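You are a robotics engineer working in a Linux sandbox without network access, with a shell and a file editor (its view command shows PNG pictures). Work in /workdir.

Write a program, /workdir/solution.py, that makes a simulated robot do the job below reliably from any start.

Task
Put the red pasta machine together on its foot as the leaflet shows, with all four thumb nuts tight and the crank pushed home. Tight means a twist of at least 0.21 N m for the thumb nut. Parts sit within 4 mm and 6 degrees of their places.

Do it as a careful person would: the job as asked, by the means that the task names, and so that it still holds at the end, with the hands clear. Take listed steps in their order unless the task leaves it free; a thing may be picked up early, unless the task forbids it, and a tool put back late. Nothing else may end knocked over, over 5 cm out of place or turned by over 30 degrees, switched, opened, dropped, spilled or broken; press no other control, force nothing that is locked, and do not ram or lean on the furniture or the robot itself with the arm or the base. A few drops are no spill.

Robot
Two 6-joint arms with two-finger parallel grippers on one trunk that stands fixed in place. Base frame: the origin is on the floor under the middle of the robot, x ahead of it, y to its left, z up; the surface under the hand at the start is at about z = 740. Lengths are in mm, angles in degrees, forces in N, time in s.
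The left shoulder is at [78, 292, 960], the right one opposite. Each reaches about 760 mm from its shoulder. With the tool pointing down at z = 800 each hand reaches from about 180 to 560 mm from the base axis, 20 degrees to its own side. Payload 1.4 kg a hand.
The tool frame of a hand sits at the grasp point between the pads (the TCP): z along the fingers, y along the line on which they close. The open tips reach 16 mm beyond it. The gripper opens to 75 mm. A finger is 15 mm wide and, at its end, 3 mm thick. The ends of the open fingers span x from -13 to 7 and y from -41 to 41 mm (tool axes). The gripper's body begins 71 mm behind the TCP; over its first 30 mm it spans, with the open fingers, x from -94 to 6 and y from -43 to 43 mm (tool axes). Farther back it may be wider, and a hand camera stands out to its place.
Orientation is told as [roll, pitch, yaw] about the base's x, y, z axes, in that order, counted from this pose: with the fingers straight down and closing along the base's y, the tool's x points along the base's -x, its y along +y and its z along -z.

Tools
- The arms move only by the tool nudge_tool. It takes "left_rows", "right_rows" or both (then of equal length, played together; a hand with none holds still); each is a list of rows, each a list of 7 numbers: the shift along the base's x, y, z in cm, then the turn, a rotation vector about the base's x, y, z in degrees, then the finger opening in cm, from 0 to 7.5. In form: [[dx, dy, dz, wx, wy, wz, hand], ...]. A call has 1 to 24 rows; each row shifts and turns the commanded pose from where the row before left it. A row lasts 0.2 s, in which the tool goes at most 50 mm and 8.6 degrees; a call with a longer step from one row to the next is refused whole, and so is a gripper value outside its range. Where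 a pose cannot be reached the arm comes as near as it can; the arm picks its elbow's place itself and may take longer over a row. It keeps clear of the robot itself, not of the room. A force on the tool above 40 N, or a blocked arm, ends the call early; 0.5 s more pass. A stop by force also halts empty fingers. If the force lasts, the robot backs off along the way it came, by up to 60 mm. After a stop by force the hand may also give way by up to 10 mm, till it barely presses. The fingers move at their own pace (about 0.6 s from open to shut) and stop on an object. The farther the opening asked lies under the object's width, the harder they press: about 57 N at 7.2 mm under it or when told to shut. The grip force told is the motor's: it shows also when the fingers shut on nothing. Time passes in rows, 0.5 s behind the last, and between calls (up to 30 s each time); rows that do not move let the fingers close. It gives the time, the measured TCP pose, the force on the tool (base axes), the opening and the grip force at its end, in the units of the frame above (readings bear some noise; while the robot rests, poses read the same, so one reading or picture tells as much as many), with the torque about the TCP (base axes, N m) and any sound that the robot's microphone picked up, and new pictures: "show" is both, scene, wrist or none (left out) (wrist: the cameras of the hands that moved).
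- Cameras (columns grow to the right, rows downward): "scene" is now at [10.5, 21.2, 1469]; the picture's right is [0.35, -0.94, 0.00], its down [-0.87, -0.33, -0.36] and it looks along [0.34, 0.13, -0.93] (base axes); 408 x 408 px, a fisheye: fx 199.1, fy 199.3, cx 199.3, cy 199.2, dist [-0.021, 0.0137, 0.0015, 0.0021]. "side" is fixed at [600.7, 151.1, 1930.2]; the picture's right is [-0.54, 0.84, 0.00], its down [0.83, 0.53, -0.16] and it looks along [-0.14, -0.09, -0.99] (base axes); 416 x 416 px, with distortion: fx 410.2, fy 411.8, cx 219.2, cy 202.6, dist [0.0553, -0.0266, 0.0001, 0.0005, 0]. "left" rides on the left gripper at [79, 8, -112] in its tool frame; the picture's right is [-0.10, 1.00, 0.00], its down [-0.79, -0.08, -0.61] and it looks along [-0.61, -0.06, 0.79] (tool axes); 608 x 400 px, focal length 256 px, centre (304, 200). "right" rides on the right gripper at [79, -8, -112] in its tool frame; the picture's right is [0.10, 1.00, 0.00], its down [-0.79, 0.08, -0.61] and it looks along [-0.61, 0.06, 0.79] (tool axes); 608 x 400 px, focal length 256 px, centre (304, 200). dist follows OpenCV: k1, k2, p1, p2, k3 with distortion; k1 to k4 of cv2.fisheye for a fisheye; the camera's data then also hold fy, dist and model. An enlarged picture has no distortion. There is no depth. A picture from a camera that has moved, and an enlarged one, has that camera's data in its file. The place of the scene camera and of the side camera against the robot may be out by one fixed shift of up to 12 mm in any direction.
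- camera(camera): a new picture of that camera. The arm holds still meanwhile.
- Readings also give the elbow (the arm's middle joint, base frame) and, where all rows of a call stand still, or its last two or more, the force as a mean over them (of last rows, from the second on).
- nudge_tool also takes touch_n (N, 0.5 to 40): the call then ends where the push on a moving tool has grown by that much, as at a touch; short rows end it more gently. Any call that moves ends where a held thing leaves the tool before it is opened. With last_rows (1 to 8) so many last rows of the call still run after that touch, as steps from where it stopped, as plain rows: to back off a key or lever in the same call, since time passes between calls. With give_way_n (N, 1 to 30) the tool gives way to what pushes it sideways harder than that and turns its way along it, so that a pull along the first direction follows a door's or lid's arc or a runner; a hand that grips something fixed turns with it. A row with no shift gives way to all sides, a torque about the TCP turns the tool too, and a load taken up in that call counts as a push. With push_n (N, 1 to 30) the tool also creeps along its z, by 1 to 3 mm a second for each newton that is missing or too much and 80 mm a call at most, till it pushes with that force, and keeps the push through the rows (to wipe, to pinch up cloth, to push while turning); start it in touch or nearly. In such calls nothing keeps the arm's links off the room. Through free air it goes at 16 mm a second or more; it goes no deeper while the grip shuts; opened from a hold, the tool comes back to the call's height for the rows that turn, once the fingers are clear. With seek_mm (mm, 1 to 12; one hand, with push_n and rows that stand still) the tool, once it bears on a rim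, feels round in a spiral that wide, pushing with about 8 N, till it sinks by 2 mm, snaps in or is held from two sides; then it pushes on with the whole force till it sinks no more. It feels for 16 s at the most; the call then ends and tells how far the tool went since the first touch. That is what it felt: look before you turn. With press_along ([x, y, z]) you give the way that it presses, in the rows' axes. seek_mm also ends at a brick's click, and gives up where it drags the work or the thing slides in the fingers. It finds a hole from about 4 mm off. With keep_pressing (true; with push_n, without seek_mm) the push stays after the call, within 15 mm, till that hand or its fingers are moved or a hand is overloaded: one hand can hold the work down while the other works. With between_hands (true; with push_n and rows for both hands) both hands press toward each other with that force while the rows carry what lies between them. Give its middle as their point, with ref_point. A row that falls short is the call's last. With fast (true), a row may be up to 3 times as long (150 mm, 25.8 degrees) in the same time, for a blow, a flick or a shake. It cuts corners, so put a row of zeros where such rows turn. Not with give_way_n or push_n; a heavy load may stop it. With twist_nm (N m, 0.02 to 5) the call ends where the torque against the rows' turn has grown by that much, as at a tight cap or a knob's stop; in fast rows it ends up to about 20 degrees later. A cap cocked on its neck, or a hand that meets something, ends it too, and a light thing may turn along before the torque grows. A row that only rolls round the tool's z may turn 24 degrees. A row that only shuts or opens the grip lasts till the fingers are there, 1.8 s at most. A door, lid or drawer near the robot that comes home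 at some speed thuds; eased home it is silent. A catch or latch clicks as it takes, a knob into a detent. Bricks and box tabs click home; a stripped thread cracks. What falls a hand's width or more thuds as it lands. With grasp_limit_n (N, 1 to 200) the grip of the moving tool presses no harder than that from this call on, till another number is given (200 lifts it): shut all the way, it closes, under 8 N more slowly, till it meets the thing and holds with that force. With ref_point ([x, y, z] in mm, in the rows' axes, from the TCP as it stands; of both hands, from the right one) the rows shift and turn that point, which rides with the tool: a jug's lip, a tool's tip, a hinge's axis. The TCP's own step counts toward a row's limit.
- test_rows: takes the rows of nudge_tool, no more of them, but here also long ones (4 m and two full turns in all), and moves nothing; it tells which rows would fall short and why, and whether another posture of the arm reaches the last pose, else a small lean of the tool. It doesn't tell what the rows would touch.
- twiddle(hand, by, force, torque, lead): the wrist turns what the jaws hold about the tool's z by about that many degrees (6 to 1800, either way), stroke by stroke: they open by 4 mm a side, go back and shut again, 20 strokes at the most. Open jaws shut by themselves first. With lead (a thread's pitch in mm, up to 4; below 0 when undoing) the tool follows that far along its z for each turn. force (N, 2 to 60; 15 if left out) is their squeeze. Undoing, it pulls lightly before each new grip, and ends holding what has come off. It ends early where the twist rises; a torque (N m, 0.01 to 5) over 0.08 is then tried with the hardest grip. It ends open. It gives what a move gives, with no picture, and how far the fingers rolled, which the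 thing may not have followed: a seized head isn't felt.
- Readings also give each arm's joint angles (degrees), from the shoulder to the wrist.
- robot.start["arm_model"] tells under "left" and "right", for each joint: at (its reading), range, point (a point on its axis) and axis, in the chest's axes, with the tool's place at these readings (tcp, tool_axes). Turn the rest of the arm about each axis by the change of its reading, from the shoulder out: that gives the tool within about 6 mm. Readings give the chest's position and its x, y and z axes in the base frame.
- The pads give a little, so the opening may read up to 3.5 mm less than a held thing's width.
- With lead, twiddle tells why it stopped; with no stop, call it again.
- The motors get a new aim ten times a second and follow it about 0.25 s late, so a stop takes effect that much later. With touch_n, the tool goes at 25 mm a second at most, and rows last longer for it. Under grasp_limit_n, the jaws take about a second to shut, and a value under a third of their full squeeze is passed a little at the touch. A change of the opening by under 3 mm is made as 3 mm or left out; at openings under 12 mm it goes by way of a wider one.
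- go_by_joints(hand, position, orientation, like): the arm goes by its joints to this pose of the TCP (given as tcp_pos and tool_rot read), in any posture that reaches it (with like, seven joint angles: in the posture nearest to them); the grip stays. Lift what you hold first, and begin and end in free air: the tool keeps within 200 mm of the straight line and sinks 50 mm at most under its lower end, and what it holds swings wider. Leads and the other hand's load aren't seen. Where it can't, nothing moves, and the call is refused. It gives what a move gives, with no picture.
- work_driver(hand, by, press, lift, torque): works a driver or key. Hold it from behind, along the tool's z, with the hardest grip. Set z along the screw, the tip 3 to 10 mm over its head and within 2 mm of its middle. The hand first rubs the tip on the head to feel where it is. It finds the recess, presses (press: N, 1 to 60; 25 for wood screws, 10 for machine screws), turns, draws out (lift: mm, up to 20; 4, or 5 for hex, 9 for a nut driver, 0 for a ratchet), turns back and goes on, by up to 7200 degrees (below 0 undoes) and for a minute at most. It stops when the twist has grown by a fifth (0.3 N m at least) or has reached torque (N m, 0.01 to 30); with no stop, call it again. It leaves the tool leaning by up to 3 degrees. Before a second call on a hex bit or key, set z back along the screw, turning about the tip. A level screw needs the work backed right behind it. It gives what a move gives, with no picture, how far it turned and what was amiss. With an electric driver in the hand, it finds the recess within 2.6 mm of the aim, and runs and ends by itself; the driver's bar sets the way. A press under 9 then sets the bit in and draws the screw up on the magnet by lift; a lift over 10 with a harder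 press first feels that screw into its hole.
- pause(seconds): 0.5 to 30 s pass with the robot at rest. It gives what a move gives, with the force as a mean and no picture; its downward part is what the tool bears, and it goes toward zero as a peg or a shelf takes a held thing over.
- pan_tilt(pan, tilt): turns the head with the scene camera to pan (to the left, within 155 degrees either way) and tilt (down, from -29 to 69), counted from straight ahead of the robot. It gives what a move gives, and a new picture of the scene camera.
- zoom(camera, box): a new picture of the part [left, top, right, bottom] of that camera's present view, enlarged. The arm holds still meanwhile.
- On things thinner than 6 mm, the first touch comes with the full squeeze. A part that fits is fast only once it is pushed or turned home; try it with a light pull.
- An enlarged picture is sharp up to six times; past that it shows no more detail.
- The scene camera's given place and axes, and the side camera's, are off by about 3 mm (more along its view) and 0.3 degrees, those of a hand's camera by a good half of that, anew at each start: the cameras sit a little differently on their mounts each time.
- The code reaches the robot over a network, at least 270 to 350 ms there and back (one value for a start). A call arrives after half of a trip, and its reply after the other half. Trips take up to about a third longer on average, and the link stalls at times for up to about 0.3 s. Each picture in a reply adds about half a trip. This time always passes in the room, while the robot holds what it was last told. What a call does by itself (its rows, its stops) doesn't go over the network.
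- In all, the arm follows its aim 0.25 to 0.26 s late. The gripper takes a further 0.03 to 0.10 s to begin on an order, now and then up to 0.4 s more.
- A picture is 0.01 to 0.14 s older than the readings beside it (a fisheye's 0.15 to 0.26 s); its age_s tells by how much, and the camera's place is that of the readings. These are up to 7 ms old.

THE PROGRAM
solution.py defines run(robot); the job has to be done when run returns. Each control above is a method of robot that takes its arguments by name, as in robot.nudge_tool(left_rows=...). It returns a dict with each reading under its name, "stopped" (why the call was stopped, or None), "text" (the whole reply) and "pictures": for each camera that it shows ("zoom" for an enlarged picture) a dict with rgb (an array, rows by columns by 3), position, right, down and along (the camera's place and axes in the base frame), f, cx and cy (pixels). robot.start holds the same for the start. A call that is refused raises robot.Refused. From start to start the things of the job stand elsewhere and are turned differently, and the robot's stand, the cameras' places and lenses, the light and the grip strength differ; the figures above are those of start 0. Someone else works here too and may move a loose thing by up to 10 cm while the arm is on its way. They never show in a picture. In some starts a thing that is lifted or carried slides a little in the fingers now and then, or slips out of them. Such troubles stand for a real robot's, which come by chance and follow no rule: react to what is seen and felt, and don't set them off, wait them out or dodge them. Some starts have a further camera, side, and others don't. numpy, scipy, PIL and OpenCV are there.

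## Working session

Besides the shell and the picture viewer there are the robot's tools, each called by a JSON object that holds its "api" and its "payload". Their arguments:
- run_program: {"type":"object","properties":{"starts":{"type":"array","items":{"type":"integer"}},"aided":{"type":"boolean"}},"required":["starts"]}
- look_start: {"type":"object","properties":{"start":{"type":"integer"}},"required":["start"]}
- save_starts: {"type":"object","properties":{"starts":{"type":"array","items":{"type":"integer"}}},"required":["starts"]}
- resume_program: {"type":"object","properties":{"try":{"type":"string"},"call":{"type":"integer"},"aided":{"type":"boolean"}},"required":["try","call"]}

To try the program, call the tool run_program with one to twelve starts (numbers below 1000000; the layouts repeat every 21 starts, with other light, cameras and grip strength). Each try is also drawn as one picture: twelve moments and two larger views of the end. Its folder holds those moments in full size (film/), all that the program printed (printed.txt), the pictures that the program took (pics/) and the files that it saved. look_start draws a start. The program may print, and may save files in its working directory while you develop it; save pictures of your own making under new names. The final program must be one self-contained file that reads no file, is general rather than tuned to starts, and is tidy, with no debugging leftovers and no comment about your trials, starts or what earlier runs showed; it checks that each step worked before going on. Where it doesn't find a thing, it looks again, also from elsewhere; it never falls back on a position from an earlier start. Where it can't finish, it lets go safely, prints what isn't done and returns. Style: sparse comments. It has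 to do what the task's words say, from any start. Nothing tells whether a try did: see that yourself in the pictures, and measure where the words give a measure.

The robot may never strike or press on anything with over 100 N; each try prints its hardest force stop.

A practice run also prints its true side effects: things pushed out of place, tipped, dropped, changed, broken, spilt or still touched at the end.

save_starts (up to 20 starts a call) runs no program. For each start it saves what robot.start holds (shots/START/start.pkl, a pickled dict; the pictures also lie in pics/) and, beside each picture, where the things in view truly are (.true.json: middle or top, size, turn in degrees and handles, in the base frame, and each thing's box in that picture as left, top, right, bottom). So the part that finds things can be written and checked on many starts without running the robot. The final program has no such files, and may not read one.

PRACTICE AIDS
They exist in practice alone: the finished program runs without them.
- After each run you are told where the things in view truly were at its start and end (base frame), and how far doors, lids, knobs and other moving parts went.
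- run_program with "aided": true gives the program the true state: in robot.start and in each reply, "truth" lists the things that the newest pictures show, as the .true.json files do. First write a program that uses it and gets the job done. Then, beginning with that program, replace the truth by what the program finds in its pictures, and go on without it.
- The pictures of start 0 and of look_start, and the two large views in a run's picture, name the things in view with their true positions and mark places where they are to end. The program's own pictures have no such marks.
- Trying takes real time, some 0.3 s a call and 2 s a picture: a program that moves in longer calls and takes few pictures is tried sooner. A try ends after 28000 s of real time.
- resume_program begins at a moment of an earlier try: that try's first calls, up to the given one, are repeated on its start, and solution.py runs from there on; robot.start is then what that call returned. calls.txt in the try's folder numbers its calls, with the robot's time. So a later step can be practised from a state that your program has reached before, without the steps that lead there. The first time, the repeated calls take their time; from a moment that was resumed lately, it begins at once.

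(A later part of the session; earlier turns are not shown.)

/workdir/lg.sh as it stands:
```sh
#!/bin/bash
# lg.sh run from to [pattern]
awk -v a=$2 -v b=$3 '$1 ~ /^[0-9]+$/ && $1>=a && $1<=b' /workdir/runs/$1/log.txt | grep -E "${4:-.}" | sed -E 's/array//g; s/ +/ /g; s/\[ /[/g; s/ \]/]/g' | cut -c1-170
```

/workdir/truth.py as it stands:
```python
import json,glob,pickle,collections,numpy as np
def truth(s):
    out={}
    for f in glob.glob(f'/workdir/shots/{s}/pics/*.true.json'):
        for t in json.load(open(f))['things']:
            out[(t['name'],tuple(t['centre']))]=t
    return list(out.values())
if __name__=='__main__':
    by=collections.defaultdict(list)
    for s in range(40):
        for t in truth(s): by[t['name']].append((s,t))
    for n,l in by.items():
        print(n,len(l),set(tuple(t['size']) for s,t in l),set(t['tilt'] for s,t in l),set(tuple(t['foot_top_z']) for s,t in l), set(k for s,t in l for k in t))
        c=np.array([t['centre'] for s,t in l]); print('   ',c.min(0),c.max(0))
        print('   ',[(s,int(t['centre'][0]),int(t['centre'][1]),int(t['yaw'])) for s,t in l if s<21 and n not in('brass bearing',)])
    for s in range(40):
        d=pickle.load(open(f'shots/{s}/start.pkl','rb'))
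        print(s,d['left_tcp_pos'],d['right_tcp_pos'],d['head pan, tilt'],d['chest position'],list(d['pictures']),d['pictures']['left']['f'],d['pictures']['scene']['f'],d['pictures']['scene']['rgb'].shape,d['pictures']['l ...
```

```bash
cd /workdir && ls runs | tail -8; ./lg.sh 020_start0 180 290 | grep -v "pulse\|anchor\|travel" | head -120
```

```text
018_start13
018_start20
018_start4
019_start20
020_start0
020_start16
020_start18
020_start19
 181 346 load [-0.19 -0.47 0.07 -0.37 -0.11 -0.1] q 0.68 n 1458
 181 346 aim [2.43 -1.6 0.41 0.26 -0.75 -0.13] miss 2.5
 182 348 aim [2.6 0.69 2.94 0.73 -0.62 -0.44] miss 1.5
 183 350 aim [2.41 0.84 2.72 0.73 -0.54 -0.5] miss 1.5
 185 352 load [0.2 0.27 0.31 -0.65 -0.07 0.24] q 0.67 n 1477
 185 352 aim [2.05 -0.49 1.02 0.03 -0.64 -0.24] miss 1.6
 186 354 aim [2.33 1.05 2.39 0.24 -0.72 -0.19] miss 1.6
 187 356 aim [2.18 0.95 1.99 0.18 -0.67 -0.23] miss 1.5
 189 357 load [0.59 0.71 -2.76 -2.61 -2.22 -0.52] q 0.67 n 1444
 189 357 aim [1.77 -1.33 2.12 -2.22 -2.66 -0.65] miss 2.3
 190 360 aim [2.45 0.78 3.22 -1.61 -3.18 0.15] miss 1.7
 191 361 aim [1.68 1.18 7.61 0.85 -2.27 0.22] miss 0.6
 192 364 sink 0 at [1.3 -13.45 5.39 1.3 -0.63 0.76] stop 17.4 [-3.1 -0.9 0.2]
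 193 367 sink 0 at [0.96 -1.17 5.65 0.44 0.19 -0.36] stop -2.5 [-2.2 -2.8 0.6]
 194 367 load [-0.3 3.71 -3.37 -1.66 -2.04 0.98] q 0.74 n 1298
 194 367 ended at [0.96 -2.5 0.2 -0.3 -1.84 0.42] aside 0.0
 196 370 load [0.59 0.72 0.76 -0.56 0.23 0.07] q 0.68 n 1696
 196 370 aim [-2.22 -4.28 -0.8 -0.39 0.34 0.29] miss 4.4
 197 372 aim [0.21 0.16 2.39 0.73 0.1 -0.01] miss 0.5
 198 375 sink 0 at [-0.74 -18.58 0.13 0.67 0.01 0.3] stop 17.4 [-1.3 -0.8 0.7]
 199 379 sink 0 at [0.08 1.09 0.9 0.24 -0.1 -0.05] stop -2.5 [2.3 0.6 1.1]
 200 379 load [0.33 -0.6 0.44 -0.31 -0.42 -0.41] q 0.68 n 1427
 200 379 ended at [0.95 -2.08 0.07 0.01 -0.43 -0.52] aside 0.0
 200 379 swing down from -107.49537777290412 steps 19
 204 389 CHECKPOINT 17
 204 389 == push right [-0.08 0.95 -0.3] [14.89 57.66 75.56 18.04 20.35 -43.19]
 205 390 reset moved [0.02 -0. -0.02 -0. 0.02 0.01]
 207 394 crank [0.4 3.82 -0.66 3.72 -2.45 -1.85] q 0.82 n 1122
 207 394 crank [-0.36 -8.21 0.49 8.72 -2.53 -1.74] {'centre': [516.0, -32.0, 787.0], 'yaw': -89.0, 'tilt': 4}
 209 398 crank [0.34 3.86 -0.51 2.76 -2.12 -2.33] q 0.74 n 1117
 209 398 crank [-0.08 -7.63 0.36 7.76 -2.22 -2.24] {'centre': [516.0, -32.0, 787.0], 'yaw': -89.0, 'tilt': 4}
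 211 401 crank [0.64 -1.22 -0.05 -0.97 -2.09 -0.04] q 0.71 n 1228
 211 401 crank [-0.42 -5.72 -0.42 1.53 -2.09 0.] {'centre': [516.0, -32.0, 787.0], 'yaw': -89.0, 'tilt': 4}
 213 405 width 18.6
 214 405 crank [0.91 -0.54 -0.09 -1.02 0.03 1.52] q 0.69 n 1178
 214 405 crank [0.38 -5.02 -0.46 1.48 0.06 1.52] {'centre': [516.0, -32.0, 787.0], 'yaw': -87.0, 'tilt': 3}
 216 408 crank [0.96 0.97 -0.05 -1.09 0.46 1.54] q 0.70 n 1148
 216 408 crank [0.65 -3.47 -0.44 1.41 0.49 1.53] {'centre': [515.0, -31.0, 787.0], 'yaw': -88.0, 'tilt': 3}
 218 411 crank [1.05 1.38 -0.04 -1.01 0.55 1.32] q 0.70 n 1149
 218 411 crank [0.86 -3.1 -0.4 1.49 0.58 1.31] {'centre': [515.0, -31.0, 787.0], 'yaw': -88.0, 'tilt': 3}
 221 421 pushed [0.41 0.52 1.89 0.28 0.04 0.27] [1.9 -1.5 0.]
 222 421 crank [0.38 -1.56 0.49 -1.83 1.33 0.06] q 0.69 n 1129
 222 421 crank [1.02 -0.65 -0.22 -1.83 1.33 0.06] {'centre': [514.0, -30.0, 789.0], 'yaw': -90.0, 'tilt': 1}
 223 424 pull [2.02 -1.56 0.48 -0.06 -0.05 -0.28] [0. 0.3 -0.4]
 224 424 crank [0.39 -1.77 0.35 -1.98 1.09 -0.15] q 0.68 n 1146
 224 424 crank [1. -0.79 -0.42 -1.98 1.09 -0.15] {'centre': [514.0, -30.0, 789.0], 'yaw': -90.0, 'tilt': 1}
 228 432 crank [0.32 -5.23 -0.77 -1.56 0.68 -0.24] q 0.87 n 1014
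 228 432 crank [0.76 -4.45 -1.37 -1.56 0.68 -0.24] {'centre': [514.0, -30.0, 787.0], 'yaw': -90.0, 'tilt': 3}
 228 432 TROUBLE the crank is not home
 228 432 CHECKPOINT 17
 228 432 == push right [0.23 0.89 -0.39] [20.02 41.71 111.98 -27.79 41.14 -60.92]
 229 434 reset moved [0.1 0.01 -0.24 -0.06 0.06 0.22]
 231 437 crank [-0.28 -0.09 -1.52 2.91 0.63 -1.74] q 0.79 n 1049
 231 437 crank [0.68 -1.6 -0.47 2.91 0.63 -1.74] {'centre': [514.0, -30.0, 787.0], 'yaw': -90.0, 'tilt': 3}
 233 441 crank [0.38 -2.38 1.42 -0.94 1.09 0.3] q 0.74 n 1341
 233 441 crank [0.86 -11.87 1.1 4.06 1.1 0.26] {'centre': [514.0, -30.0, 787.0], 'yaw': -90.0, 'tilt': 3}
 235 444 crank [-0.17 1.77 -0.16 -1.15 0.38 -0.44] q 0.72 n 1305
 235 444 crank [0.18 -2.64 -0.58 1.35 0.37 -0.45] {'centre': [514.0, -30.0, 787.0], 'yaw': -90.0, 'tilt': 3}
 236 447 width 0.0
 238 450 TROUBLE missed the crank
 238 450 CHECKPOINT 17
 238 450 == push right [0.23 0.89 -0.39] [20.18 41.73 111.55 -27.31 41.39 -61.1]
 240 452 crank [0.13 -0.15 -1.55 3.72 1.11 -0.63] q 0.79 n 1057
 240 452 crank [0.94 -2.09 -0.22 3.72 1.11 -0.63] {'centre': [514.0, -29.0, 788.0], 'yaw': -89.0, 'tilt': 3}
 242 456 crank [0.48 -2.83 1.45 -2.26 1.36 0.97] q 0.74 n 1171
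 242 456 crank [0.87 -11.63 0.67 2.74 1.4 0.91] {'centre': [514.0, -29.0, 788.0], 'yaw': -89.0, 'tilt': 3}
 244 459 crank [0.04 -2.9 -0.57 -1.48 0.71 0.75] q 0.73 n 1287
 244 459 crank [0.11 -2.15 -1.14 -1.48 0.71 0.75] {'centre': [514.0, -29.0, 788.0], 'yaw': -89.0, 'tilt': 3}
 245 461 width 0.0
 247 465 TROUBLE missed the crank
 247 465 CHECKPOINT 17
 247 465 == push right [0.23 0.89 -0.39] [20.22 41.72 111.51 -27.23 41.25 -61.18]
 249 467 crank [-0.01 0.01 -1.58 3.67 0. -1.41] q 0.79 n 1039
 249 467 crank [0.51 -1.9 -0.25 3.67 0.01 -1.41] {'centre': [515.0, -29.0, 788.0], 'yaw': -89.0, 'tilt': 3}
 251 470 crank [0.61 -1.19 1.08 -0.42 0.34 0.74] q 0.73 n 1361
 251 470 crank [0.55 -10.96 0.94 4.58 0.37 0.73] {'centre': [515.0, -29.0, 788.0], 'yaw': -89.0, 'tilt': 3}
 253 473 crank [0.31 -3.27 -0.22 -2.38 -0.37 0.11] q 0.74 n 1260
 253 473 crank [0.08 -2.08 -1.14 -2.38 -0.38 0.11] {'centre': [515.0, -29.0, 788.0], 'yaw': -89.0, 'tilt': 3}
 257 480 width 0.0
 259 484 TROUBLE missed the crank
 259 484 CHECKPOINT 17
 259 484 == push right [0.23 0.89 -0.39] [20.06 41.81 111.37 -27.1 40.94 -61.31]
 260 485 reset moved [0.01 -0. 0.01 0. 0. 0.]
 262 487 crank [0.76 3.99 -0.73 1.09 -0.97 -0.71] q 0.79 n 1107
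 262 487 crank [0.5 -1.62 -0.3 3.63 5.01 -0.5] {'centre': [512.0, -29.0, 788.0], 'yaw': -89.0, 'tilt': 6}
 264 490 crank [0.67 2.7 -0.58 2.76 -1.06 -1.04] q 0.69 n 1377
 264 490 crank [0.47 -3.81 0.42 5.31 4.92 -0.74] {'centre': [512.0, -29.0, 788.0], 'yaw': -89.0, 'tilt': 6}
 266 493 crank [1.08 -0.96 0.06 -1.09 -0.35 -1.18] q 0.67 n 1479
 266 493 crank [1.29 -10.45 -0.29 3.97 5.59 -0.95] {'centre': [512.0, -29.0, 788.0], 'yaw': -89.0, 'tilt': 6}
 267 496 width 18.2
 268 496 crank [1.09 0.06 -0.65 0.23 -0.34 1.07] q 0.70 n 1285
 268 496 crank [0.51 0. -0.55 0.17 5.66 1.08] {'centre': [512.0, -29.0, 788.0], 'yaw': -89.0, 'tilt': 7}
 270 500 crank [-0.14 1.99 -0.13 0.13 0.4 -0.57] q 0.70 n 1318
 270 500 crank [0.27 -3.08 -0.08 2.63 0.39 -0.58] {'centre': [515.0, -30.0, 787.0], 'yaw': -88.0, 'tilt': 3}
 272 504 crank [0.18 -0.97 -0.65 0.33 0.19 0.3] q 0.70 n 1296
 272 504 crank [0.16 -1.14 -0.52 0.33 0.19 0.3] {'centre': [516.0, -30.0, 787.0], 'yaw': -88.0, 'tilt': 3}
 275 513 pushed [0.48 0.58 2.03 0.35 -0.03 0.31] [-0.6 -1.5 0.6]
 276 513 crank [0.26 -2.06 0.24 -2.2 0.85 0.08] q 0.68 n 1321
 276 513 crank [0.66 -0.96 -0.62 -2.2 0.85 0.08] {'centre': [515.0, -30.0, 788.0], 'yaw': -90.0, 'tilt': 1}
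 277 516 pull [1.75 -1.83 0.81 -0.04 0.02 -0.39] [-0.7 1. -0.2]
 278 516 crank [0.29 -2.06 0.37 -1.43 1.14 0.17] q 0.71 n 1312
 278 516 crank [0.8 -1.34 -0.18 -1.43 1.14 0.17] {'centre': [515.0, -30.0, 788.0], 'yaw': -90.0, 'tilt': 1}
 282 524 crank [-0.25 2.97 -0.75 1.66 0.84 -1.68] q 0.82 n 1040
 282 524 crank [0.77 -2.92 -0.18 4.16 0.8 -1.7] {'centre': [514.0, -30.0, 788.0], 'yaw': -90.0, 'tilt': 3}
 282 524 CHECKPOINT 16
 282 524 == yoke left from [505.86 475.26 760.45] to [519.34 184.38 850.] cost 2.2 final 1 rough 0 gap 9 lean 18 18 slant [0. 0. 0.] pinch [0. 0. 24.5] [0. 1. 0.]
 285 534 spot [(([-4.78, 3.36, 1.85, 0.9 , 0.53, 0.11]), 'agree 0.93 q 0.88 shown 1.00')]
 287 537 spot [(([-0.23, 0.84, 0.04, 0.19, 0.1 , 0.02]), 'agree 0.93 q 0.86 shown 1.00')]
 287 537 at 14 miss in tool [1.61 1.32 -0.21 -0.04 0.43 0.05]
 289 541 at 0 miss in tool [-0.03 -0.06 0.61 -0.47 -1.72 -0.35]
 290 542 width 21.4 of 22
```

```bash
cd /workdir && for s in 16 18 19; do echo "--- $s"; grep -E "push|pull|   crank|click|TEXT|swing" runs/020_start$s/log.txt | sed -E 's/array//g; s/ +/ /g' | cut -c1-200 | head -30; done
```

```text
--- 16
 124 243 TEXT stopped in row 6 (left hand): the held thing left the tool; the commanded pose is now the measured one ['stopped in row 6 (left hand): the held thing left the tool; the commanded pose is
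 181 357 swing down from -99.88284369443923 steps 19
 185 368 == push right [-0.11 0.89 -0.44] [ 6.46 64.47 73.46 42.48 25.16 100.57]
 188 374 crank [ 2.56 0.04 0.59 1.01 -4.6 -0.73] q 0.81 n 743
 188 374 crank [ 0.4 -5.47 0.87 3.53 -4.61 -0.63] {'centre': [517.0, -83.0, 787.0], 'yaw': -90.0, 'tilt': 7}
 190 377 crank [-0.48 -0.03 0.49 1.15 1.2 -0.07] q 0.79 n 743
 190 377 crank [ 0.18 -5.63 0.95 3.64 -4.79 -0.29] {'centre': [517.0, -83.0, 787.0], 'yaw': -90.0, 'tilt': 7}
 192 380 crank [-0.24 0.06 0.08 0.81 0.43 0.06] q 0.83 n 746
 192 380 crank [-0.03 -5.37 0.38 3.31 -5.56 -0.12] {'centre': [517.0, -83.0, 787.0], 'yaw': -90.0, 'tilt': 7}
 196 385 crank [-0.5 -0.02 0.09 0.66 1.49 0.61] q 0.83 n 480
 196 385 crank [ 0.07 -5.39 0.39 3.18 -4.49 0.42] {'centre': [517.0, -83.0, 787.0], 'yaw': -90.0, 'tilt': 6}
 198 389 crank [-0.65 0.72 0.05 0.94 1.41 -0.5 ] q 0.84 n 477
 198 389 crank [ 0.26 -4.77 0.37 3.43 1.41 -0.53] {'centre': [514.0, -82.0, 787.0], 'yaw': -91.0, 'tilt': 4}
 200 392 crank [-0.35 1.05 0.12 1.08 0.63 -0.52] q 0.85 n 481
 200 392 crank [ 0.16 -4.52 0.49 3.57 0.62 -0.53] {'centre': [514.0, -82.0, 787.0], 'yaw': -91.0, 'tilt': 4}
 203 401 pushed [-0.53 -1.03 1.08 0.32 -0.09 0.03] [-1. 0.3 1.8]
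 204 401 crank [-0.94 -0.63 0.25 -0.22 1.56 0.04] q 0.84 n 496
 204 401 crank [-0.17 -0.52 0.15 -0.23 1.55 0.04] {'centre': [514.0, -80.0, 789.0], 'yaw': -90.0, 'tilt': 1}
 205 404 pull [ 0.99 -2.45 0.25 -0.07 0.02 -0.28] [-2.7 1.3 0. ]
 206 404 crank [-0.77 -2.26 0.18 -0.28 1.64 -0.32] q 0.83 n 506
 206 404 crank [ 0.19 -2.12 0.06 -0.28 1.64 -0.32] {'centre': [514.0, -82.0, 789.0], 'yaw': -91.0, 'tilt': 1}
 210 412 crank [-0.64 -1.12 0.26 2.64 1.24 0.05] q 0.84 n 633
 210 412 crank [-0.01 -2.48 1.21 2.64 1.25 0.05] {'centre': [513.0, -80.0, 787.0], 'yaw': -90.0, 'tilt': 3}
--- 18
 125 282 swing down from -90.32584148259255 steps 19
 129 293 == push right [ 0.12 0.89 -0.44] [ 0.93 56.24 91.7 14.62 27.6 91.16]
 132 300 crank [-0.09 1.83 0.18 0.49 -0.37 0.06] q 0.80 n 718
 132 300 crank [-0.31 -3.43 0.34 3. -6.37 -0.09] {'centre': [517.0, -132.0, 787.0], 'yaw': -90.0, 'tilt': 8}
 134 303 crank [-0.48 -2.35 0.06 3.16 -0.75 -0.31] q 0.84 n 746
 134 303 crank [-0.73 -3.96 1.16 3.14 -6.74 -0.48] {'centre': [517.0, -132.0, 787.0], 'yaw': -90.0, 'tilt': 8}
 136 306 crank [-0.23 1.71 0.34 0.72 -0.69 -0.03] q 0.83 n 755
 136 306 crank [-0.59 -3.67 0.56 3.22 -6.68 -0.18] {'centre': [517.0, -132.0, 787.0], 'yaw': -90.0, 'tilt': 8}
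 138 309 crank [ 2.94 -2.25 -0.14 2.19 -4.77 1.06] q 0.86 n 429
 138 309 crank [ 0.13 -3.4 0.56 2.21 -4.76 1.06] {'centre': [518.0, -131.0, 788.0], 'yaw': -89.0, 'tilt': 6}
 140 312 crank [ 1.16 -0.04 -0.2 2.82 -1.67 0.67] q 0.72 n 648
 140 312 crank [ 0.11 -1.53 0.55 2.91 -19.65 0.23] {'centre': [516.0, -130.0, 788.0], 'yaw': -89.0, 'tilt': 3}
 143 321 crank [-0.56 -0.1 -0.12 2.46 1.44 -0.27] q 0.85 n 421
 143 321 crank [ 0.24 -1.35 0.54 2.48 19.45 0.12] {'centre': [506.0, -129.0, 789.0], 'yaw': -91.0, 'tilt': 20}
 147 337 pushed [-1.36 -0.35 -1.04 0.05 0.27 0. ] [-1. 0.7 0.1]
 148 337 crank [-1.52 -0.86 0.14 0.12 2.2 -0.56] q 0.77 n 546
 148 337 crank [ -0.28 -0.81 0.61 -0.01 -21.8 -0.58] {'centre': [516.0, -130.0, 789.0], 'yaw': -90.0, 'tilt': 1}
 149 340 pull [ 1.08 -3.64 -0.17 -0.11 0.07 -0.44] [-1.4 1.5 0.4]
 150 340 crank [-1.24 -1.75 0.15 0.02 2.23 -0.78] q 0.74 n 608
 150 340 crank [ 0.1 -1.61 0.59 -0.16 -21.77 -0.77] {'centre': [516.0, -131.0, 789.0], 'yaw': -90.0, 'tilt': 1}
 154 347 crank [ 0.39 -0.79 -0.15 2.5 -1.16 -0.06] q 0.85 n 676
 154 347 crank [-0.17 -2.08 0.76 2.51 -1.15 -0.06] {'centre': [516.0, -130.0, 787.0], 'yaw': -90.0, 'tilt': 3}
--- 19
 84 174 TEXT stopped in row 5 (right hand): the held thing left the tool; the commanded pose is now the measured one ['heard: thud', 'stopped in row 5 (right hand): the held thing left the tool; the c
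 178 368 swing down from -90.93862368559236 steps 19
 182 379 == push right [ 0.08 0.95 -0.3 ] [-12.67 73.65 62.15 65.3 18.33 45.49]
 186 387 crank [ 0.22 -2.44 0.34 2.44 -1.71 -0.88] q 0.82 n 659
 186 387 crank [-0.32 -3.69 1.23 2.45 -1.7 -0.88] {'centre': [515.0, -232.0, 787.0], 'yaw': -91.0, 'tilt': 4}
 188 390 crank [ 0.67 1.82 0.76 0.36 -2.12 -0.36] q 0.83 n 687
 188 390 crank [-0.32 -3.37 0.87 2.87 -2.12 -0.31] {'centre': [515.0, -232.0, 787.0], 'yaw': -91.0, 'tilt': 4}
 190 393 crank [-2.56 -2.58 0.24 2.46 4.33 -0.23] q 0.85 n 685
 190 393 crank [-0.25 -3.83 1.27 2.42 -1.66 -0.36] {'centre': [515.0, -232.0, 787.0], 'yaw': -91.0, 'tilt': 4}
 195 400 crank [-0.79 -3.26 0.15 1.29 2.77 0.88] q 0.74 n 602
 195 400 crank [ 0.21 -4.04 1.17 1.44 -21.22 0.6 ] {'centre': [517.0, -231.0, 788.0], 'yaw': -87.0, 'tilt': 3}
 198 409 crank [-0.4 -1.78 0.05 2.64 2.61 0.99] q 0.85 n 416
 198 409 crank [ 0.51 -2.9 0.59 2.46 20.62 1.4 ] {'centre': [506.0, -231.0, 789.0], 'yaw': -89.0, 'tilt': 21}
 201 418 crank [ 3.67 -1.15 -0.04 2.41 -5.77 1.51] q 0.85 n 416
 201 418 crank [ 0.17 -2.35 0.98 2.34 0.24 1.63] {'centre': [517.0, -230.0, 788.0], 'yaw': -88.0, 'tilt': 3}
 204 427 pushed [-1.08 0.46 1.15 -0.12 -0.01 0.15] [-3.6 -0.6 0.6]
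 205 427 crank [-2.03 -0.96 0.12 -0.31 4.74 0.26] q 0.84 n 414
 205 427 crank [ 0.26 -0.81 0.16 -0.31 -1.26 0.28] {'centre': [516.0, -231.0, 789.0], 'yaw': -90.0, 'tilt': 0}
 206 430 pull [-0.34 -1.16 1.04 0.03 0.09 -0.12] [-2.3 1. -0.3]
 207 430 crank [ 0.49 -1. 0.21 -0.31 -0.25 -0.39] q 0.85 n 431
 207 430 crank [ 0.52 -0.84 0.1 -0.3 -0.25 -0.39] {'centre': [516.0, -231.0, 789.0], 'yaw': -90.0, 'tilt': 0}
 211 437 crank [-2.67 -1.2 -0.03 2.51 5.25 -0.01] q 0.84 n 644
 211 437 crank [ 0.03 -2.49 1.04 2.49 -0.74 -0.14] {'centre': [516.0, -230.0, 787.0], 'yaw': -90.0, 'tilt': 3}
 377 825 TEXT stopped in row 11 (right hand): the torque grew by the amount asked; the commanded pose is now the measured one ['stopped in row 11 (right hand): the torque grew by the amount asked; the
 383 834 TEXT stopped in row 3 (right hand): the torque grew by the amount asked; the commanded pose is now the measured one ['stopped in row 3 (right hand): the torque grew by the amount asked; the c
```

```bash
cd /workdir; ls; ls start0 start0/pics | head -30
```

```text
b1.py
base0.py
base1.py
bundle.py
dev.py
dev0.py
e.py
e1.py
e2.py
e3.py
e4.py
e7.py
e9.py
ed.py
err.pkl
err1.py
err2.py
err3.py
err3f.py
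err4.py
fit0.py
fit1.py
fit2.py
fit3.py
fit4.py
fm.py
footfit.pkl
footfit2.pkl
fr1.py
fr2.py
fr3.py
g1.py
g2.py
kin.py
kin0.py
lg.sh
lib.py
mk.sh
models0.py
mont.py
pics
runs
s1.txt
s2.txt
setup.json
shots
solution.py
src
src_014
src_015
src_017
src_018
src_019
src_020
st.py
start0
sv
t.py
t_anchor.py
t_back.py
t_bias.py
t_cal.py
t_fetch.py
t_fr.py
t_map.py
t_plan.py
t_reach.py
t_survey.py
t_time.py
t_unp.py
truth.py
v
x1.py
x2.py
start0:
pics

start0/pics:
000_left.json
000_left.png
000_right.json
000_right.png
000_scene.json
000_scene.png
000_side.json
000_side.png
```

```bash
cd /workdir && ls v | head -80; ls runs/020_start16; cat runs/020_start16/printed.txt | tail -40 | cut -c1-400; grep -h "heard" runs/0*/log.txt | sed -E 's/.*(heard[^\x27]*).*/\1/' | sort | uniq -c
```

```text
a.png
b.png
brass_bearing.png
c.png
crank.png
crank_side_frame.png
dial_side_frame.png
dough_chute.png
foot.png
hopper.png
plan.txt
scraper.png
steel_roller.png
thumb_nut.png
yoke.png
calls.txt
ck_0011.pk
ck_0020.pk
ck_0032.pk
ck_0074.pk
ck_0098.pk
ck_0115.pk
ck_0126.pk
ck_0162.pk
ck_0185.pk
ck_0210.pk
ck_0245.pk
ck_0261.pk
ck_0282.pk
ck_0304.pk
ck_0319.pk
ck_0335.pk
ck_0352.pk
ck_0367.pk
ck_0381.pk
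ck_0396.pk
ck_0411.pk
ck_0427.pk
ck_0442.pk
ck_0459.pk
ck_0473.pk
ck_0488.pk
cks.txt
film
film.png
log.txt
moves.pk
n
pics
printed.txt
solution.py
truth.pk
left 13 calls 488 sim 950 real 1567
      3 heard: thud
```

View /workdir/start0/pics/000_scene.png

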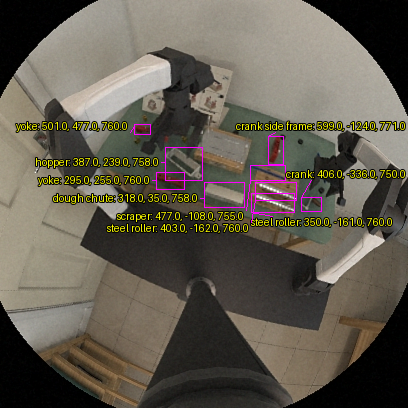

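```bash
cd /workdir && ls runs | head -12; ls runs/001_start0 runs/001_start0/pics | head -60; ls pics | head
```

```text
003_start20
004_start0
004_start1
004_start2
004_start3
004_start4
004_start5
005_start19
005_start20
006_start12
006_start18
006_start3ls: cannot access 'runs/001_start0': No such file or directory
ls: cannot access 'runs/001_start0/pics': No such file or directory
```

```bash
cd /workdir && ls runs | tr '\n' ' '; ls runs/003_start20 | head -30; ls runs/003_start20/pics | head -40; find . -iname "*leaf*" | head; du -sh runs; df -h . | tail -1
```

```text
003_start20 004_start0 004_start1 004_start2 004_start3 004_start4 004_start5 005_start19 005_start20 006_start12 006_start18 006_start3 006_start6 007_start19 007_start3 007_start6 008_start19 008_start3 008_start6 009_start1 009_start19 009_start3 009_start4 010_start0 010_start10 010_start11 010_start12 010_start13 010_start14 010_start2 010_start5 010_start6 010_start7 010_start8 010_start9 011_start15 011_start16 011_start17 011_start18 011_start20 012_start1 012_start13 012_start20 012_start4 013_start1 013_start13 013_start20 013_start4 014_start1 014_start13 014_start20 014_start4 015_start1 015_start20 015_start4 015_start6 016_start1 016_start20 016_start4 016_start6 017_start6 018_start1 018_start13 018_start20 018_start4 019_start20 020_start0 020_start16 020_start18 020_start19 calls.txt
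film
film.png
pics
printed.txt
solution.py
000_left.json
000_left.png
000_right.json
000_right.png
000_scene.json
000_scene.png
000_side.json
000_side.png
001_zoom.json
001_zoom.png
002_zoom.json
002_zoom.png
003_zoom.json
003_zoom.png
004_zoom.json
004_zoom.png
005_scene.json
005_scene.png
006_zoom.json
006_zoom.png
007_zoom.json
007_zoom.png
008_zoom.json
008_zoom.png
009_zoom.json
009_zoom.png
3.4G	runs
/dev/vda        252G  5.2G   76G   7% /
```

```bash
cd /workdir && ls runs/003_start20/pics/*.png | wc -l; cat mont.py; python mont.py v/a.png 6 0.45 $(ls runs/003_start20/pics/*zoom.png | head -30); ls runs/010_start0/pics/*zoom.png | head -3
```

```text
13
import sys,cv2,numpy as np
def mont(files,out,cols=3,scale=1.0,label=True):
    ims=[]
    for f in files:
        im=cv2.imread(f) if isinstance(f,str) else f
        if im is None: continue
        im=cv2.resize(im,None,fx=scale,fy=scale,interpolation=cv2.INTER_CUBIC if scale>1 else cv2.INTER_AREA)
        if label and isinstance(f,str): cv2.putText(im,'/'.join(f.split('/')[-3:]).replace('pics/',''),(3,14),0,0.45,(0,255,255),1)
        ims.append(im)
    h=max(i.shape[0] for i in ims);w=max(i.shape[1] for i in ims)
    rows=(len(ims)+cols-1)//cols
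    M=np.zeros((rows*h,cols*w,3),np.uint8)
    for k,i in enumerate(ims): M[k//cols*h:k//cols*h+i.shape[0],k%cols*w:k%cols*w+i.shape[1]]=i
    cv2.imwrite(out,M)
if __name__=='__main__':
    mont(sys.argv[4:],sys.argv[1],int(sys.argv[2]),float(sys.argv[3]))
runs/010_start0/pics/008_zoom.png
runs/010_start0/pics/009_zoom.png
runs/010_start0/pics/010_zoom.png
```

View /workdir/v/a.png

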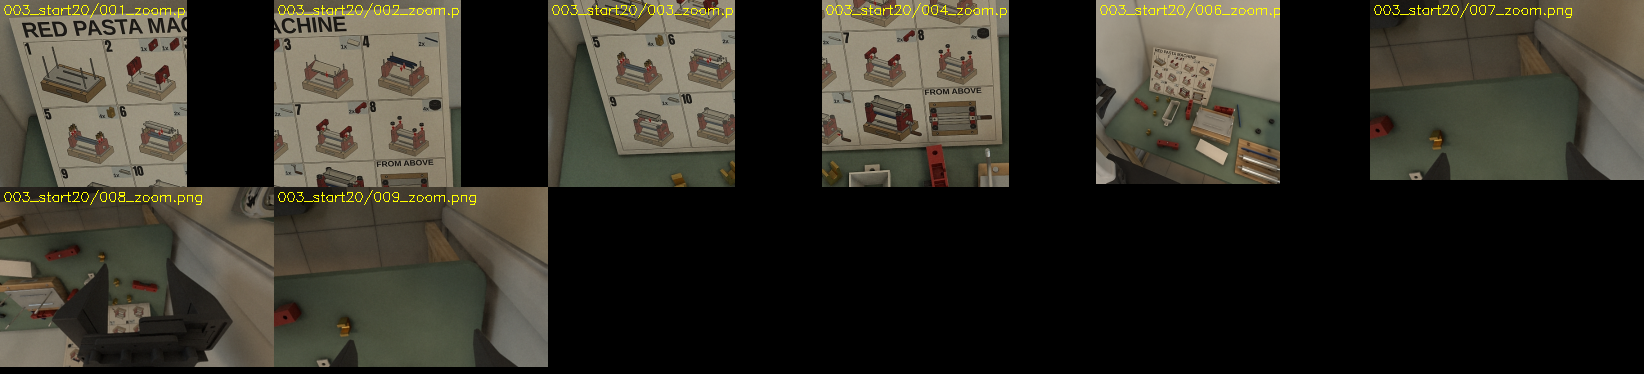

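```bash
cd /workdir && python -c "
import cv2,numpy as np
a=cv2.imread('runs/003_start20/pics/003_zoom.png');b=cv2.imread('runs/003_start20/pics/004_zoom.png')
print(a.shape)
a=a[170:350,230:];b=b[170:350,:]
cv2.imwrite('v/a.png',np.hstack([cv2.resize(x,None,fx=2.8,fy=2.8,interpolation=cv2.INTER_CUBIC) for x in (a,b)]))"
```

```text
(416, 416, 3)
```

View /workdir/v/a.png

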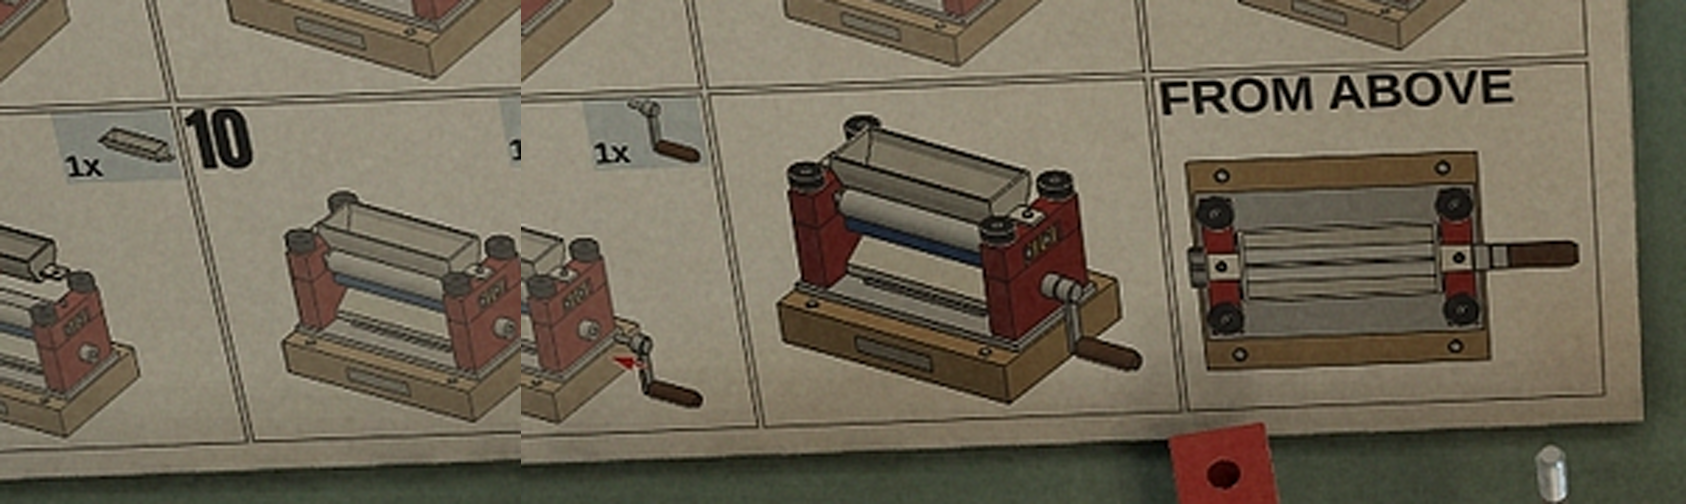

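```bash
cd /workdir && head -30 runs/020_start19/calls.txt | cut -c1-160; cat lib.py; ./lg.sh 020_start19 55 100 | grep -v "pulse\|anchor" | head -60
```

```text
1 4.8 s nudge_tool
2 9.2 s nudge_tool
3 10.8 s pan_tilt
4 11.3 s zoom
5 11.8 s zoom
6 12.2 s zoom
7 12.7 s zoom
8 13.2 s zoom
9 13.6 s zoom
10 14.1 s zoom
11 14.5 s zoom
12 25.0 s nudge_tool
13 25.3 s zoom
14 25.7 s zoom
15 30.2 s nudge_tool
16 30.5 s zoom
17 36.3 s nudge_tool
18 36.6 s zoom
19 39.9 s nudge_tool
20 40.2 s zoom
21 42.6 s nudge_tool
22 43.0 s zoom
23 45.1 s nudge_tool
24 46.4 s nudge_tool
25 48.6 s nudge_tool
26 48.9 s zoom
27 54.8 s nudge_tool
28 57.4 s nudge_tool
29 57.7 s zoom
30 60.5 s nudge_tool
import glob,pickle,sys,time,os
exec(''.join(open(f).read() for f in sorted(glob.glob('/workdir/src/*.py'))))
np.set_printoptions(precision=2,suppress=True,linewidth=200)
from truth import truth
from mont import mont
def load(p):
    d=pickle.load(open(p+'.pkl','rb'));d['rgb']=cv2.imread(p+'.png')[:,:,::-1].copy();return d
NAMES={'dial side frame':'dial frame','crank side frame':'crank frame','dough chute':'chute','steel roller':'roller','brass bearing':'bearing','thumb nut':'nut'}
def true_things(s):
    out=[]
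    for t in truth(s):
        k=NAMES.get(t['name'],t['name']);R=rz(t['yaw']+(270 if k=='crank frame' else 90))
        if k=='crank':R=R@ry(-90)
        m=SHAPES[k].middle.copy()
        if 'frame' in k:m[1]=6
        th=Thing(k,pose(R,np.array(t['centre'])-R@m));th.tilt=t['tilt'];out.append(th)
    return out
def draw(v,bodies,screens=(),k=1,im=None,col=(255,255,0)):
    if im is None: im=cv2.resize(v.rgb[:,:,::-1],None,fx=k,fy=k,interpolation=cv2.INTER_CUBIC)
    for p in v.edges(bodies,screens)[1]: cv2.circle(im,tuple(((p+.5)*k*8-4).astype(int)),5,col,-1,cv2.LINE_AA,3)
    return im
class FakeRobot:
    def __init__(s,n): s.start=pickle.load(open(f'/workdir/shots/{n}/start.pkl','rb'))
KNOWN={}
def world(s):
    T,F,table,walls=pickle.load(open(f'/workdir/sv/{s}.world','rb'));b=Bench();b.things=[Thing(k,p) for k,p in T];b.fixtures={k:Thing(k,p) for k,p in F.items()};b.table,b.walls=table,walls
    r=FakeRobot(s);P=Planner(b,[Arm(r,h) for h in SIDES]);P.known=KNOWN;return b,P
def lean(T): return round(angle(T[:3,2],-UP))
def named():
    d = {('shape', k): v for k, v in SHAPES.items()}; d.update({('finger', k): v for k, v in FINGERS.items()}); d['rail', 0] = RAIL
    d.update({('class', k): v for k, v in globals().items() if isinstance(v, type)}); return d
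def restore(path, robot=None):
    d = named(); d['robot', 0] = robot; d['none', 0] = None; d['dict', 0] = {}
    class U(pickle.Unpickler):
        def persistent_load(s, k): return d[k]
    return U(open(path, 'rb')).load()
def zoomfile(run,n):
    calls=[l.split() for l in open(f'{run}/calls.txt')];zs=[int(c[0]) for c in calls if c[-1]=='zoom'];fs=sorted(glob.glob(f'{run}/pics/*_zoom.png'),key=lambda f:int(os.path.basename(f).split('_')[0]))
    return fs[zs.index(n)-(len(zs)-len(fs))]
def noted(path):
    d=restore(path);run=os.path.dirname(os.path.dirname(path));n=int(os.path.basename(path)[:4])
    d['view']=View(dict(rgb=cv2.imread(zoomfile(run,n))[:,:,::-1].copy(),f=d['f'],cx=d['centre'][0]+.5,cy=d['centre'][1]+.5),d['place']);return d
def log(*a): print(*a)
def topdown(b,k=0.55,marks=()):
    im=np.full((int(680*k),int(1300*k),3),40,np.uint8)
    px=lambda p: np.int32(np.c_[(650-p[:,1])*k,(880-p[:,0])*k])
    pl,h=b.table; cv2.fillConvexPoly(im,px(apply(pl,[(h[0],h[1],0),(h[0],-h[1],0),(-h[0],-h[1],0),(-h[0],h[1],0)])),(80,110,80))
    col={RED:(40,40,200),BRASS:(30,190,230),BLUE:(255,90,30),BLACK:(0,0,0),WOOD:(90,140,190),PALE:(210,210,210),MIRROR:(210,210,210)}
    for sh,pl in b.bodies():
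        for p in sorted(sh.pieces,key=lambda p:apply(pl,p.corners)[:,2].max()): cv2.fillConvexPoly(im,cv2.convexHull(px(apply(pl,p.corners))),col[p.material])
    for s in (1,-1): cv2.circle(im,tuple(px(np.array([[60,300*s]]))[0].tolist()),int(680*k),(150,150,0),1)
    for m in marks: cv2.circle(im,tuple(px(np.array([m]))[0].tolist()),14,(255,0,255),1)
    return im
def moves(run):
    out=[];f=open(f'/workdir/runs/{run}/moves.pk','rb')
    while True:
        try: out.append(pickle.load(f))
        except EOFError: return out
def scatter(x,y,c,title,xr,yr,cr=(40,120),w=250,h=230):
    im=np.full((h,w,3),255,np.uint8);px=lambda a,b:(int((a-xr[0])/(xr[1]-xr[0])*w),int(h-(b-yr[0])/(yr[1]-yr[0])*h))
    for k in range(-9,10):
        col=(120,120,120) if k==0 else (225,225,225)
        cv2.line(im,px(k,yr[0]),px(k,yr[1]),col);cv2.line(im,px(xr[0],k),px(xr[1],k),col)
    for a,b,v in zip(x,y,c): cv2.circle(im,px(a,b),2,cv2.applyColorMap(np.uint8([[np.clip((v-cr[0])/(cr[1]-cr[0]),0,1)*255]]),cv2.COLORMAP_JET)[0,0].tolist(),-1)
    cv2.putText(im,title,(3,12),0,0.42,(0,0,0));cv2.rectangle(im,(0,0),(w-1,h-1),(0,0,0));return im
 56 113 load [0.54 0.22 0.5 0.09 0.26 0.08] q 0.87 n 1154
 56 113 aim [1.3 -1.14 4.7 0.05 -0.02 -0.02] miss 1.4
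 57 115 aim [-0.04 0.83 4.25 0.5 0.31 0.13] miss 0.7
 58 118 sink 0 at [-0.56 0.68 104.16 0.4 0.33 0.15] stop 101.0 [2.3 2.2 -0.6]
 59 123 sink 1 at [-0.19 0.51 96.62 -0.01 0.18 0.02] stop 100.7 [-2.4 -1.8 -4.1]
 60 127 sink 0 at [0.47 0.51 61.51 -0.04 0.23 0.01] stop 68.6 [-2.4 -2.1 -5.7]
 61 131 sink 0 at [0.02 1.55 28.13 0.03 0.09 -0.01] stop 33.5 [4.4 3.2 -1.2]
 62 134 sink 0 at [1.15 2.08 1.07 -0.01 0.05 -0.1] stop 0.1 [-0.5 -0.1 -0.9]
 63 134 load [0.3 -0.18 0.25 0.01 0.26 -0.01] q 0.88 n 640
 63 134 ended at [-1.32 0.6 1.66 0.09 0.17 0.52] aside 0.0
 67 139 glance [-1.38 0.01 2.55 0.07 0.23 0.06] q 0.80 n 2159
 67 139 fix [1.62 -0.06 -0.03 -0.49 -0.4 -0.04] q 0.86 n 1326
 67 139 CHECKPOINT 18
 67 139 == crank frame right from [571.89 -418.74 770.88] to [299. -100. 740.] cost 12.5 final 0 rough 0 gap 9 lean 18 18 slant [0. 0. 0.] pinch [16. 0. 47.] [-0. -1. -0.
 68 142 reset moved [-0.02 0.05 -0.04 0. 0.03 0.1]
 70 149 travel right 25 rows; miss [-0.14 0.59 -4.15 -1.03 0.09 -0.32] [14.75 -7.25 13.33] bias [0.12 -0.42 0.28 -0.01 -0.01 -0.05]
 71 149 spot [(([2.58, -6.47, 0.65, -0.21, 1.11, 0.09]), 'agree 0.93 q 0.86 shown 0.88')]
 71 149 frames [(2197, 152, 71), (2058, 150, -109), (2395, 158, 71), (2302, 132, -109)]
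 71 149 TROUBLE out of reach
 71 149 CHECKPOINT 18
 71 149 == crank frame right from [574.67 -425.37 771.18] to [310.2 -97. 740.] cost 15.0 final 0 rough 1 gap 9 lean 45 45 slant [0. 0. 0.] pinch [0. 21.12 32.12] [1. 0. 0
 72 156 travel right 20 rows; miss [-0.07 -0.13 0.65 0.07 -0.13 -0.32] [-4.06 0.25 -2.87] bias [0.14 -0.38 0.12 -0.03 0.02 0.03]
 73 156 spot [(([-5.71, 2.19, 1.67, -0.34, -0.47, -0.17]), 'agree 0.87 q 0.81 shown 0.95')]
 73 156 frames [(3268, 125, 71), (4943, 132, -109), (5008, 190, 71), (4943, 132, -109)]
 75 159 spot [(([-0.23, 0.91, 1.04, 1.23, 3.8 , -0.23]), 'agree 0.95 q 0.88 shown 0.84')]
 77 163 at 14 miss in tool [3.78 -0.53 0.52 -0.24 -4.16 -0.2]
 80 168 at 0 miss in tool [0.54 0.86 0.15 -0.16 -0.21 -0.07]
 81 170 width 21.4 of 22
 83 172 load [0.42 -0.87 -1.18 -1.38 -3.73 -0.24] q 0.85 n 2129
 84 174 TEXT stopped in row 5 (right hand): the held thing left the tool; the commanded pose is now the measured one ['heard: thud', 'stopped in row 5 (right hand): the h
 84 174 TROUBLE stopped in row 5 (right hand): the held thing left the tool; the commanded pose is now the measured one
 86 178 CHECKPOINT 18
 87 179 reset moved [0.09 0.01 0.04 -0.1 0.1 0.07]
 88 183 travel right 11 rows; miss [0.21 -0.21 -0.02 -0.09 0.26 -0.18] [0.08 -0.2 0.75] bias [0.08 -0.21 -0.39 0.35 -0.07 0.07]
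 89 186 travel left 10 rows; miss [-0.13 -0.45 0.29 -0.78 -0.01 -0.77] [-1.13 1.27 3.54] bias [0.01 -0.25 -0.27 0.31 -0.01 0.21]
 90 190 travel right 10 rows; miss [-0.16 -0.04 -0.19 0.83 -0.11 0.08] [-1.7 -0.45 -1.52] bias [0.12 -0.21 -0.34 0.14 -0.04 0.04]
 99 191 found [] missing ['dial frame', 'crank frame']
 99 191 frames [(3455, 120, 125), (4745, 137, -55), (5381, 201, 125), (4745, 137, -55)]
 99 191 found [('crank frame', ([528.94, -397.15, 756.89]), ([0., 1., 0.]))] missing []
 99 191 == crank frame right from [528.94 -397.15 756.89] to [436. 150. 751.] cost 23.0 final 0 rough 0 gap 9 lean 36 36 slant [0. 0. 0.] pinch [1.76 0.43 31.] [0. 0. 1.]
 100 205 travel right 14 rows; miss [-0.01 0.16 -0.38 -0.15 -0.52 -0.29] [2.62 1.09 0.36] bias [0.12 -0.26 -0.25 0.18 0.09 0.12]
```

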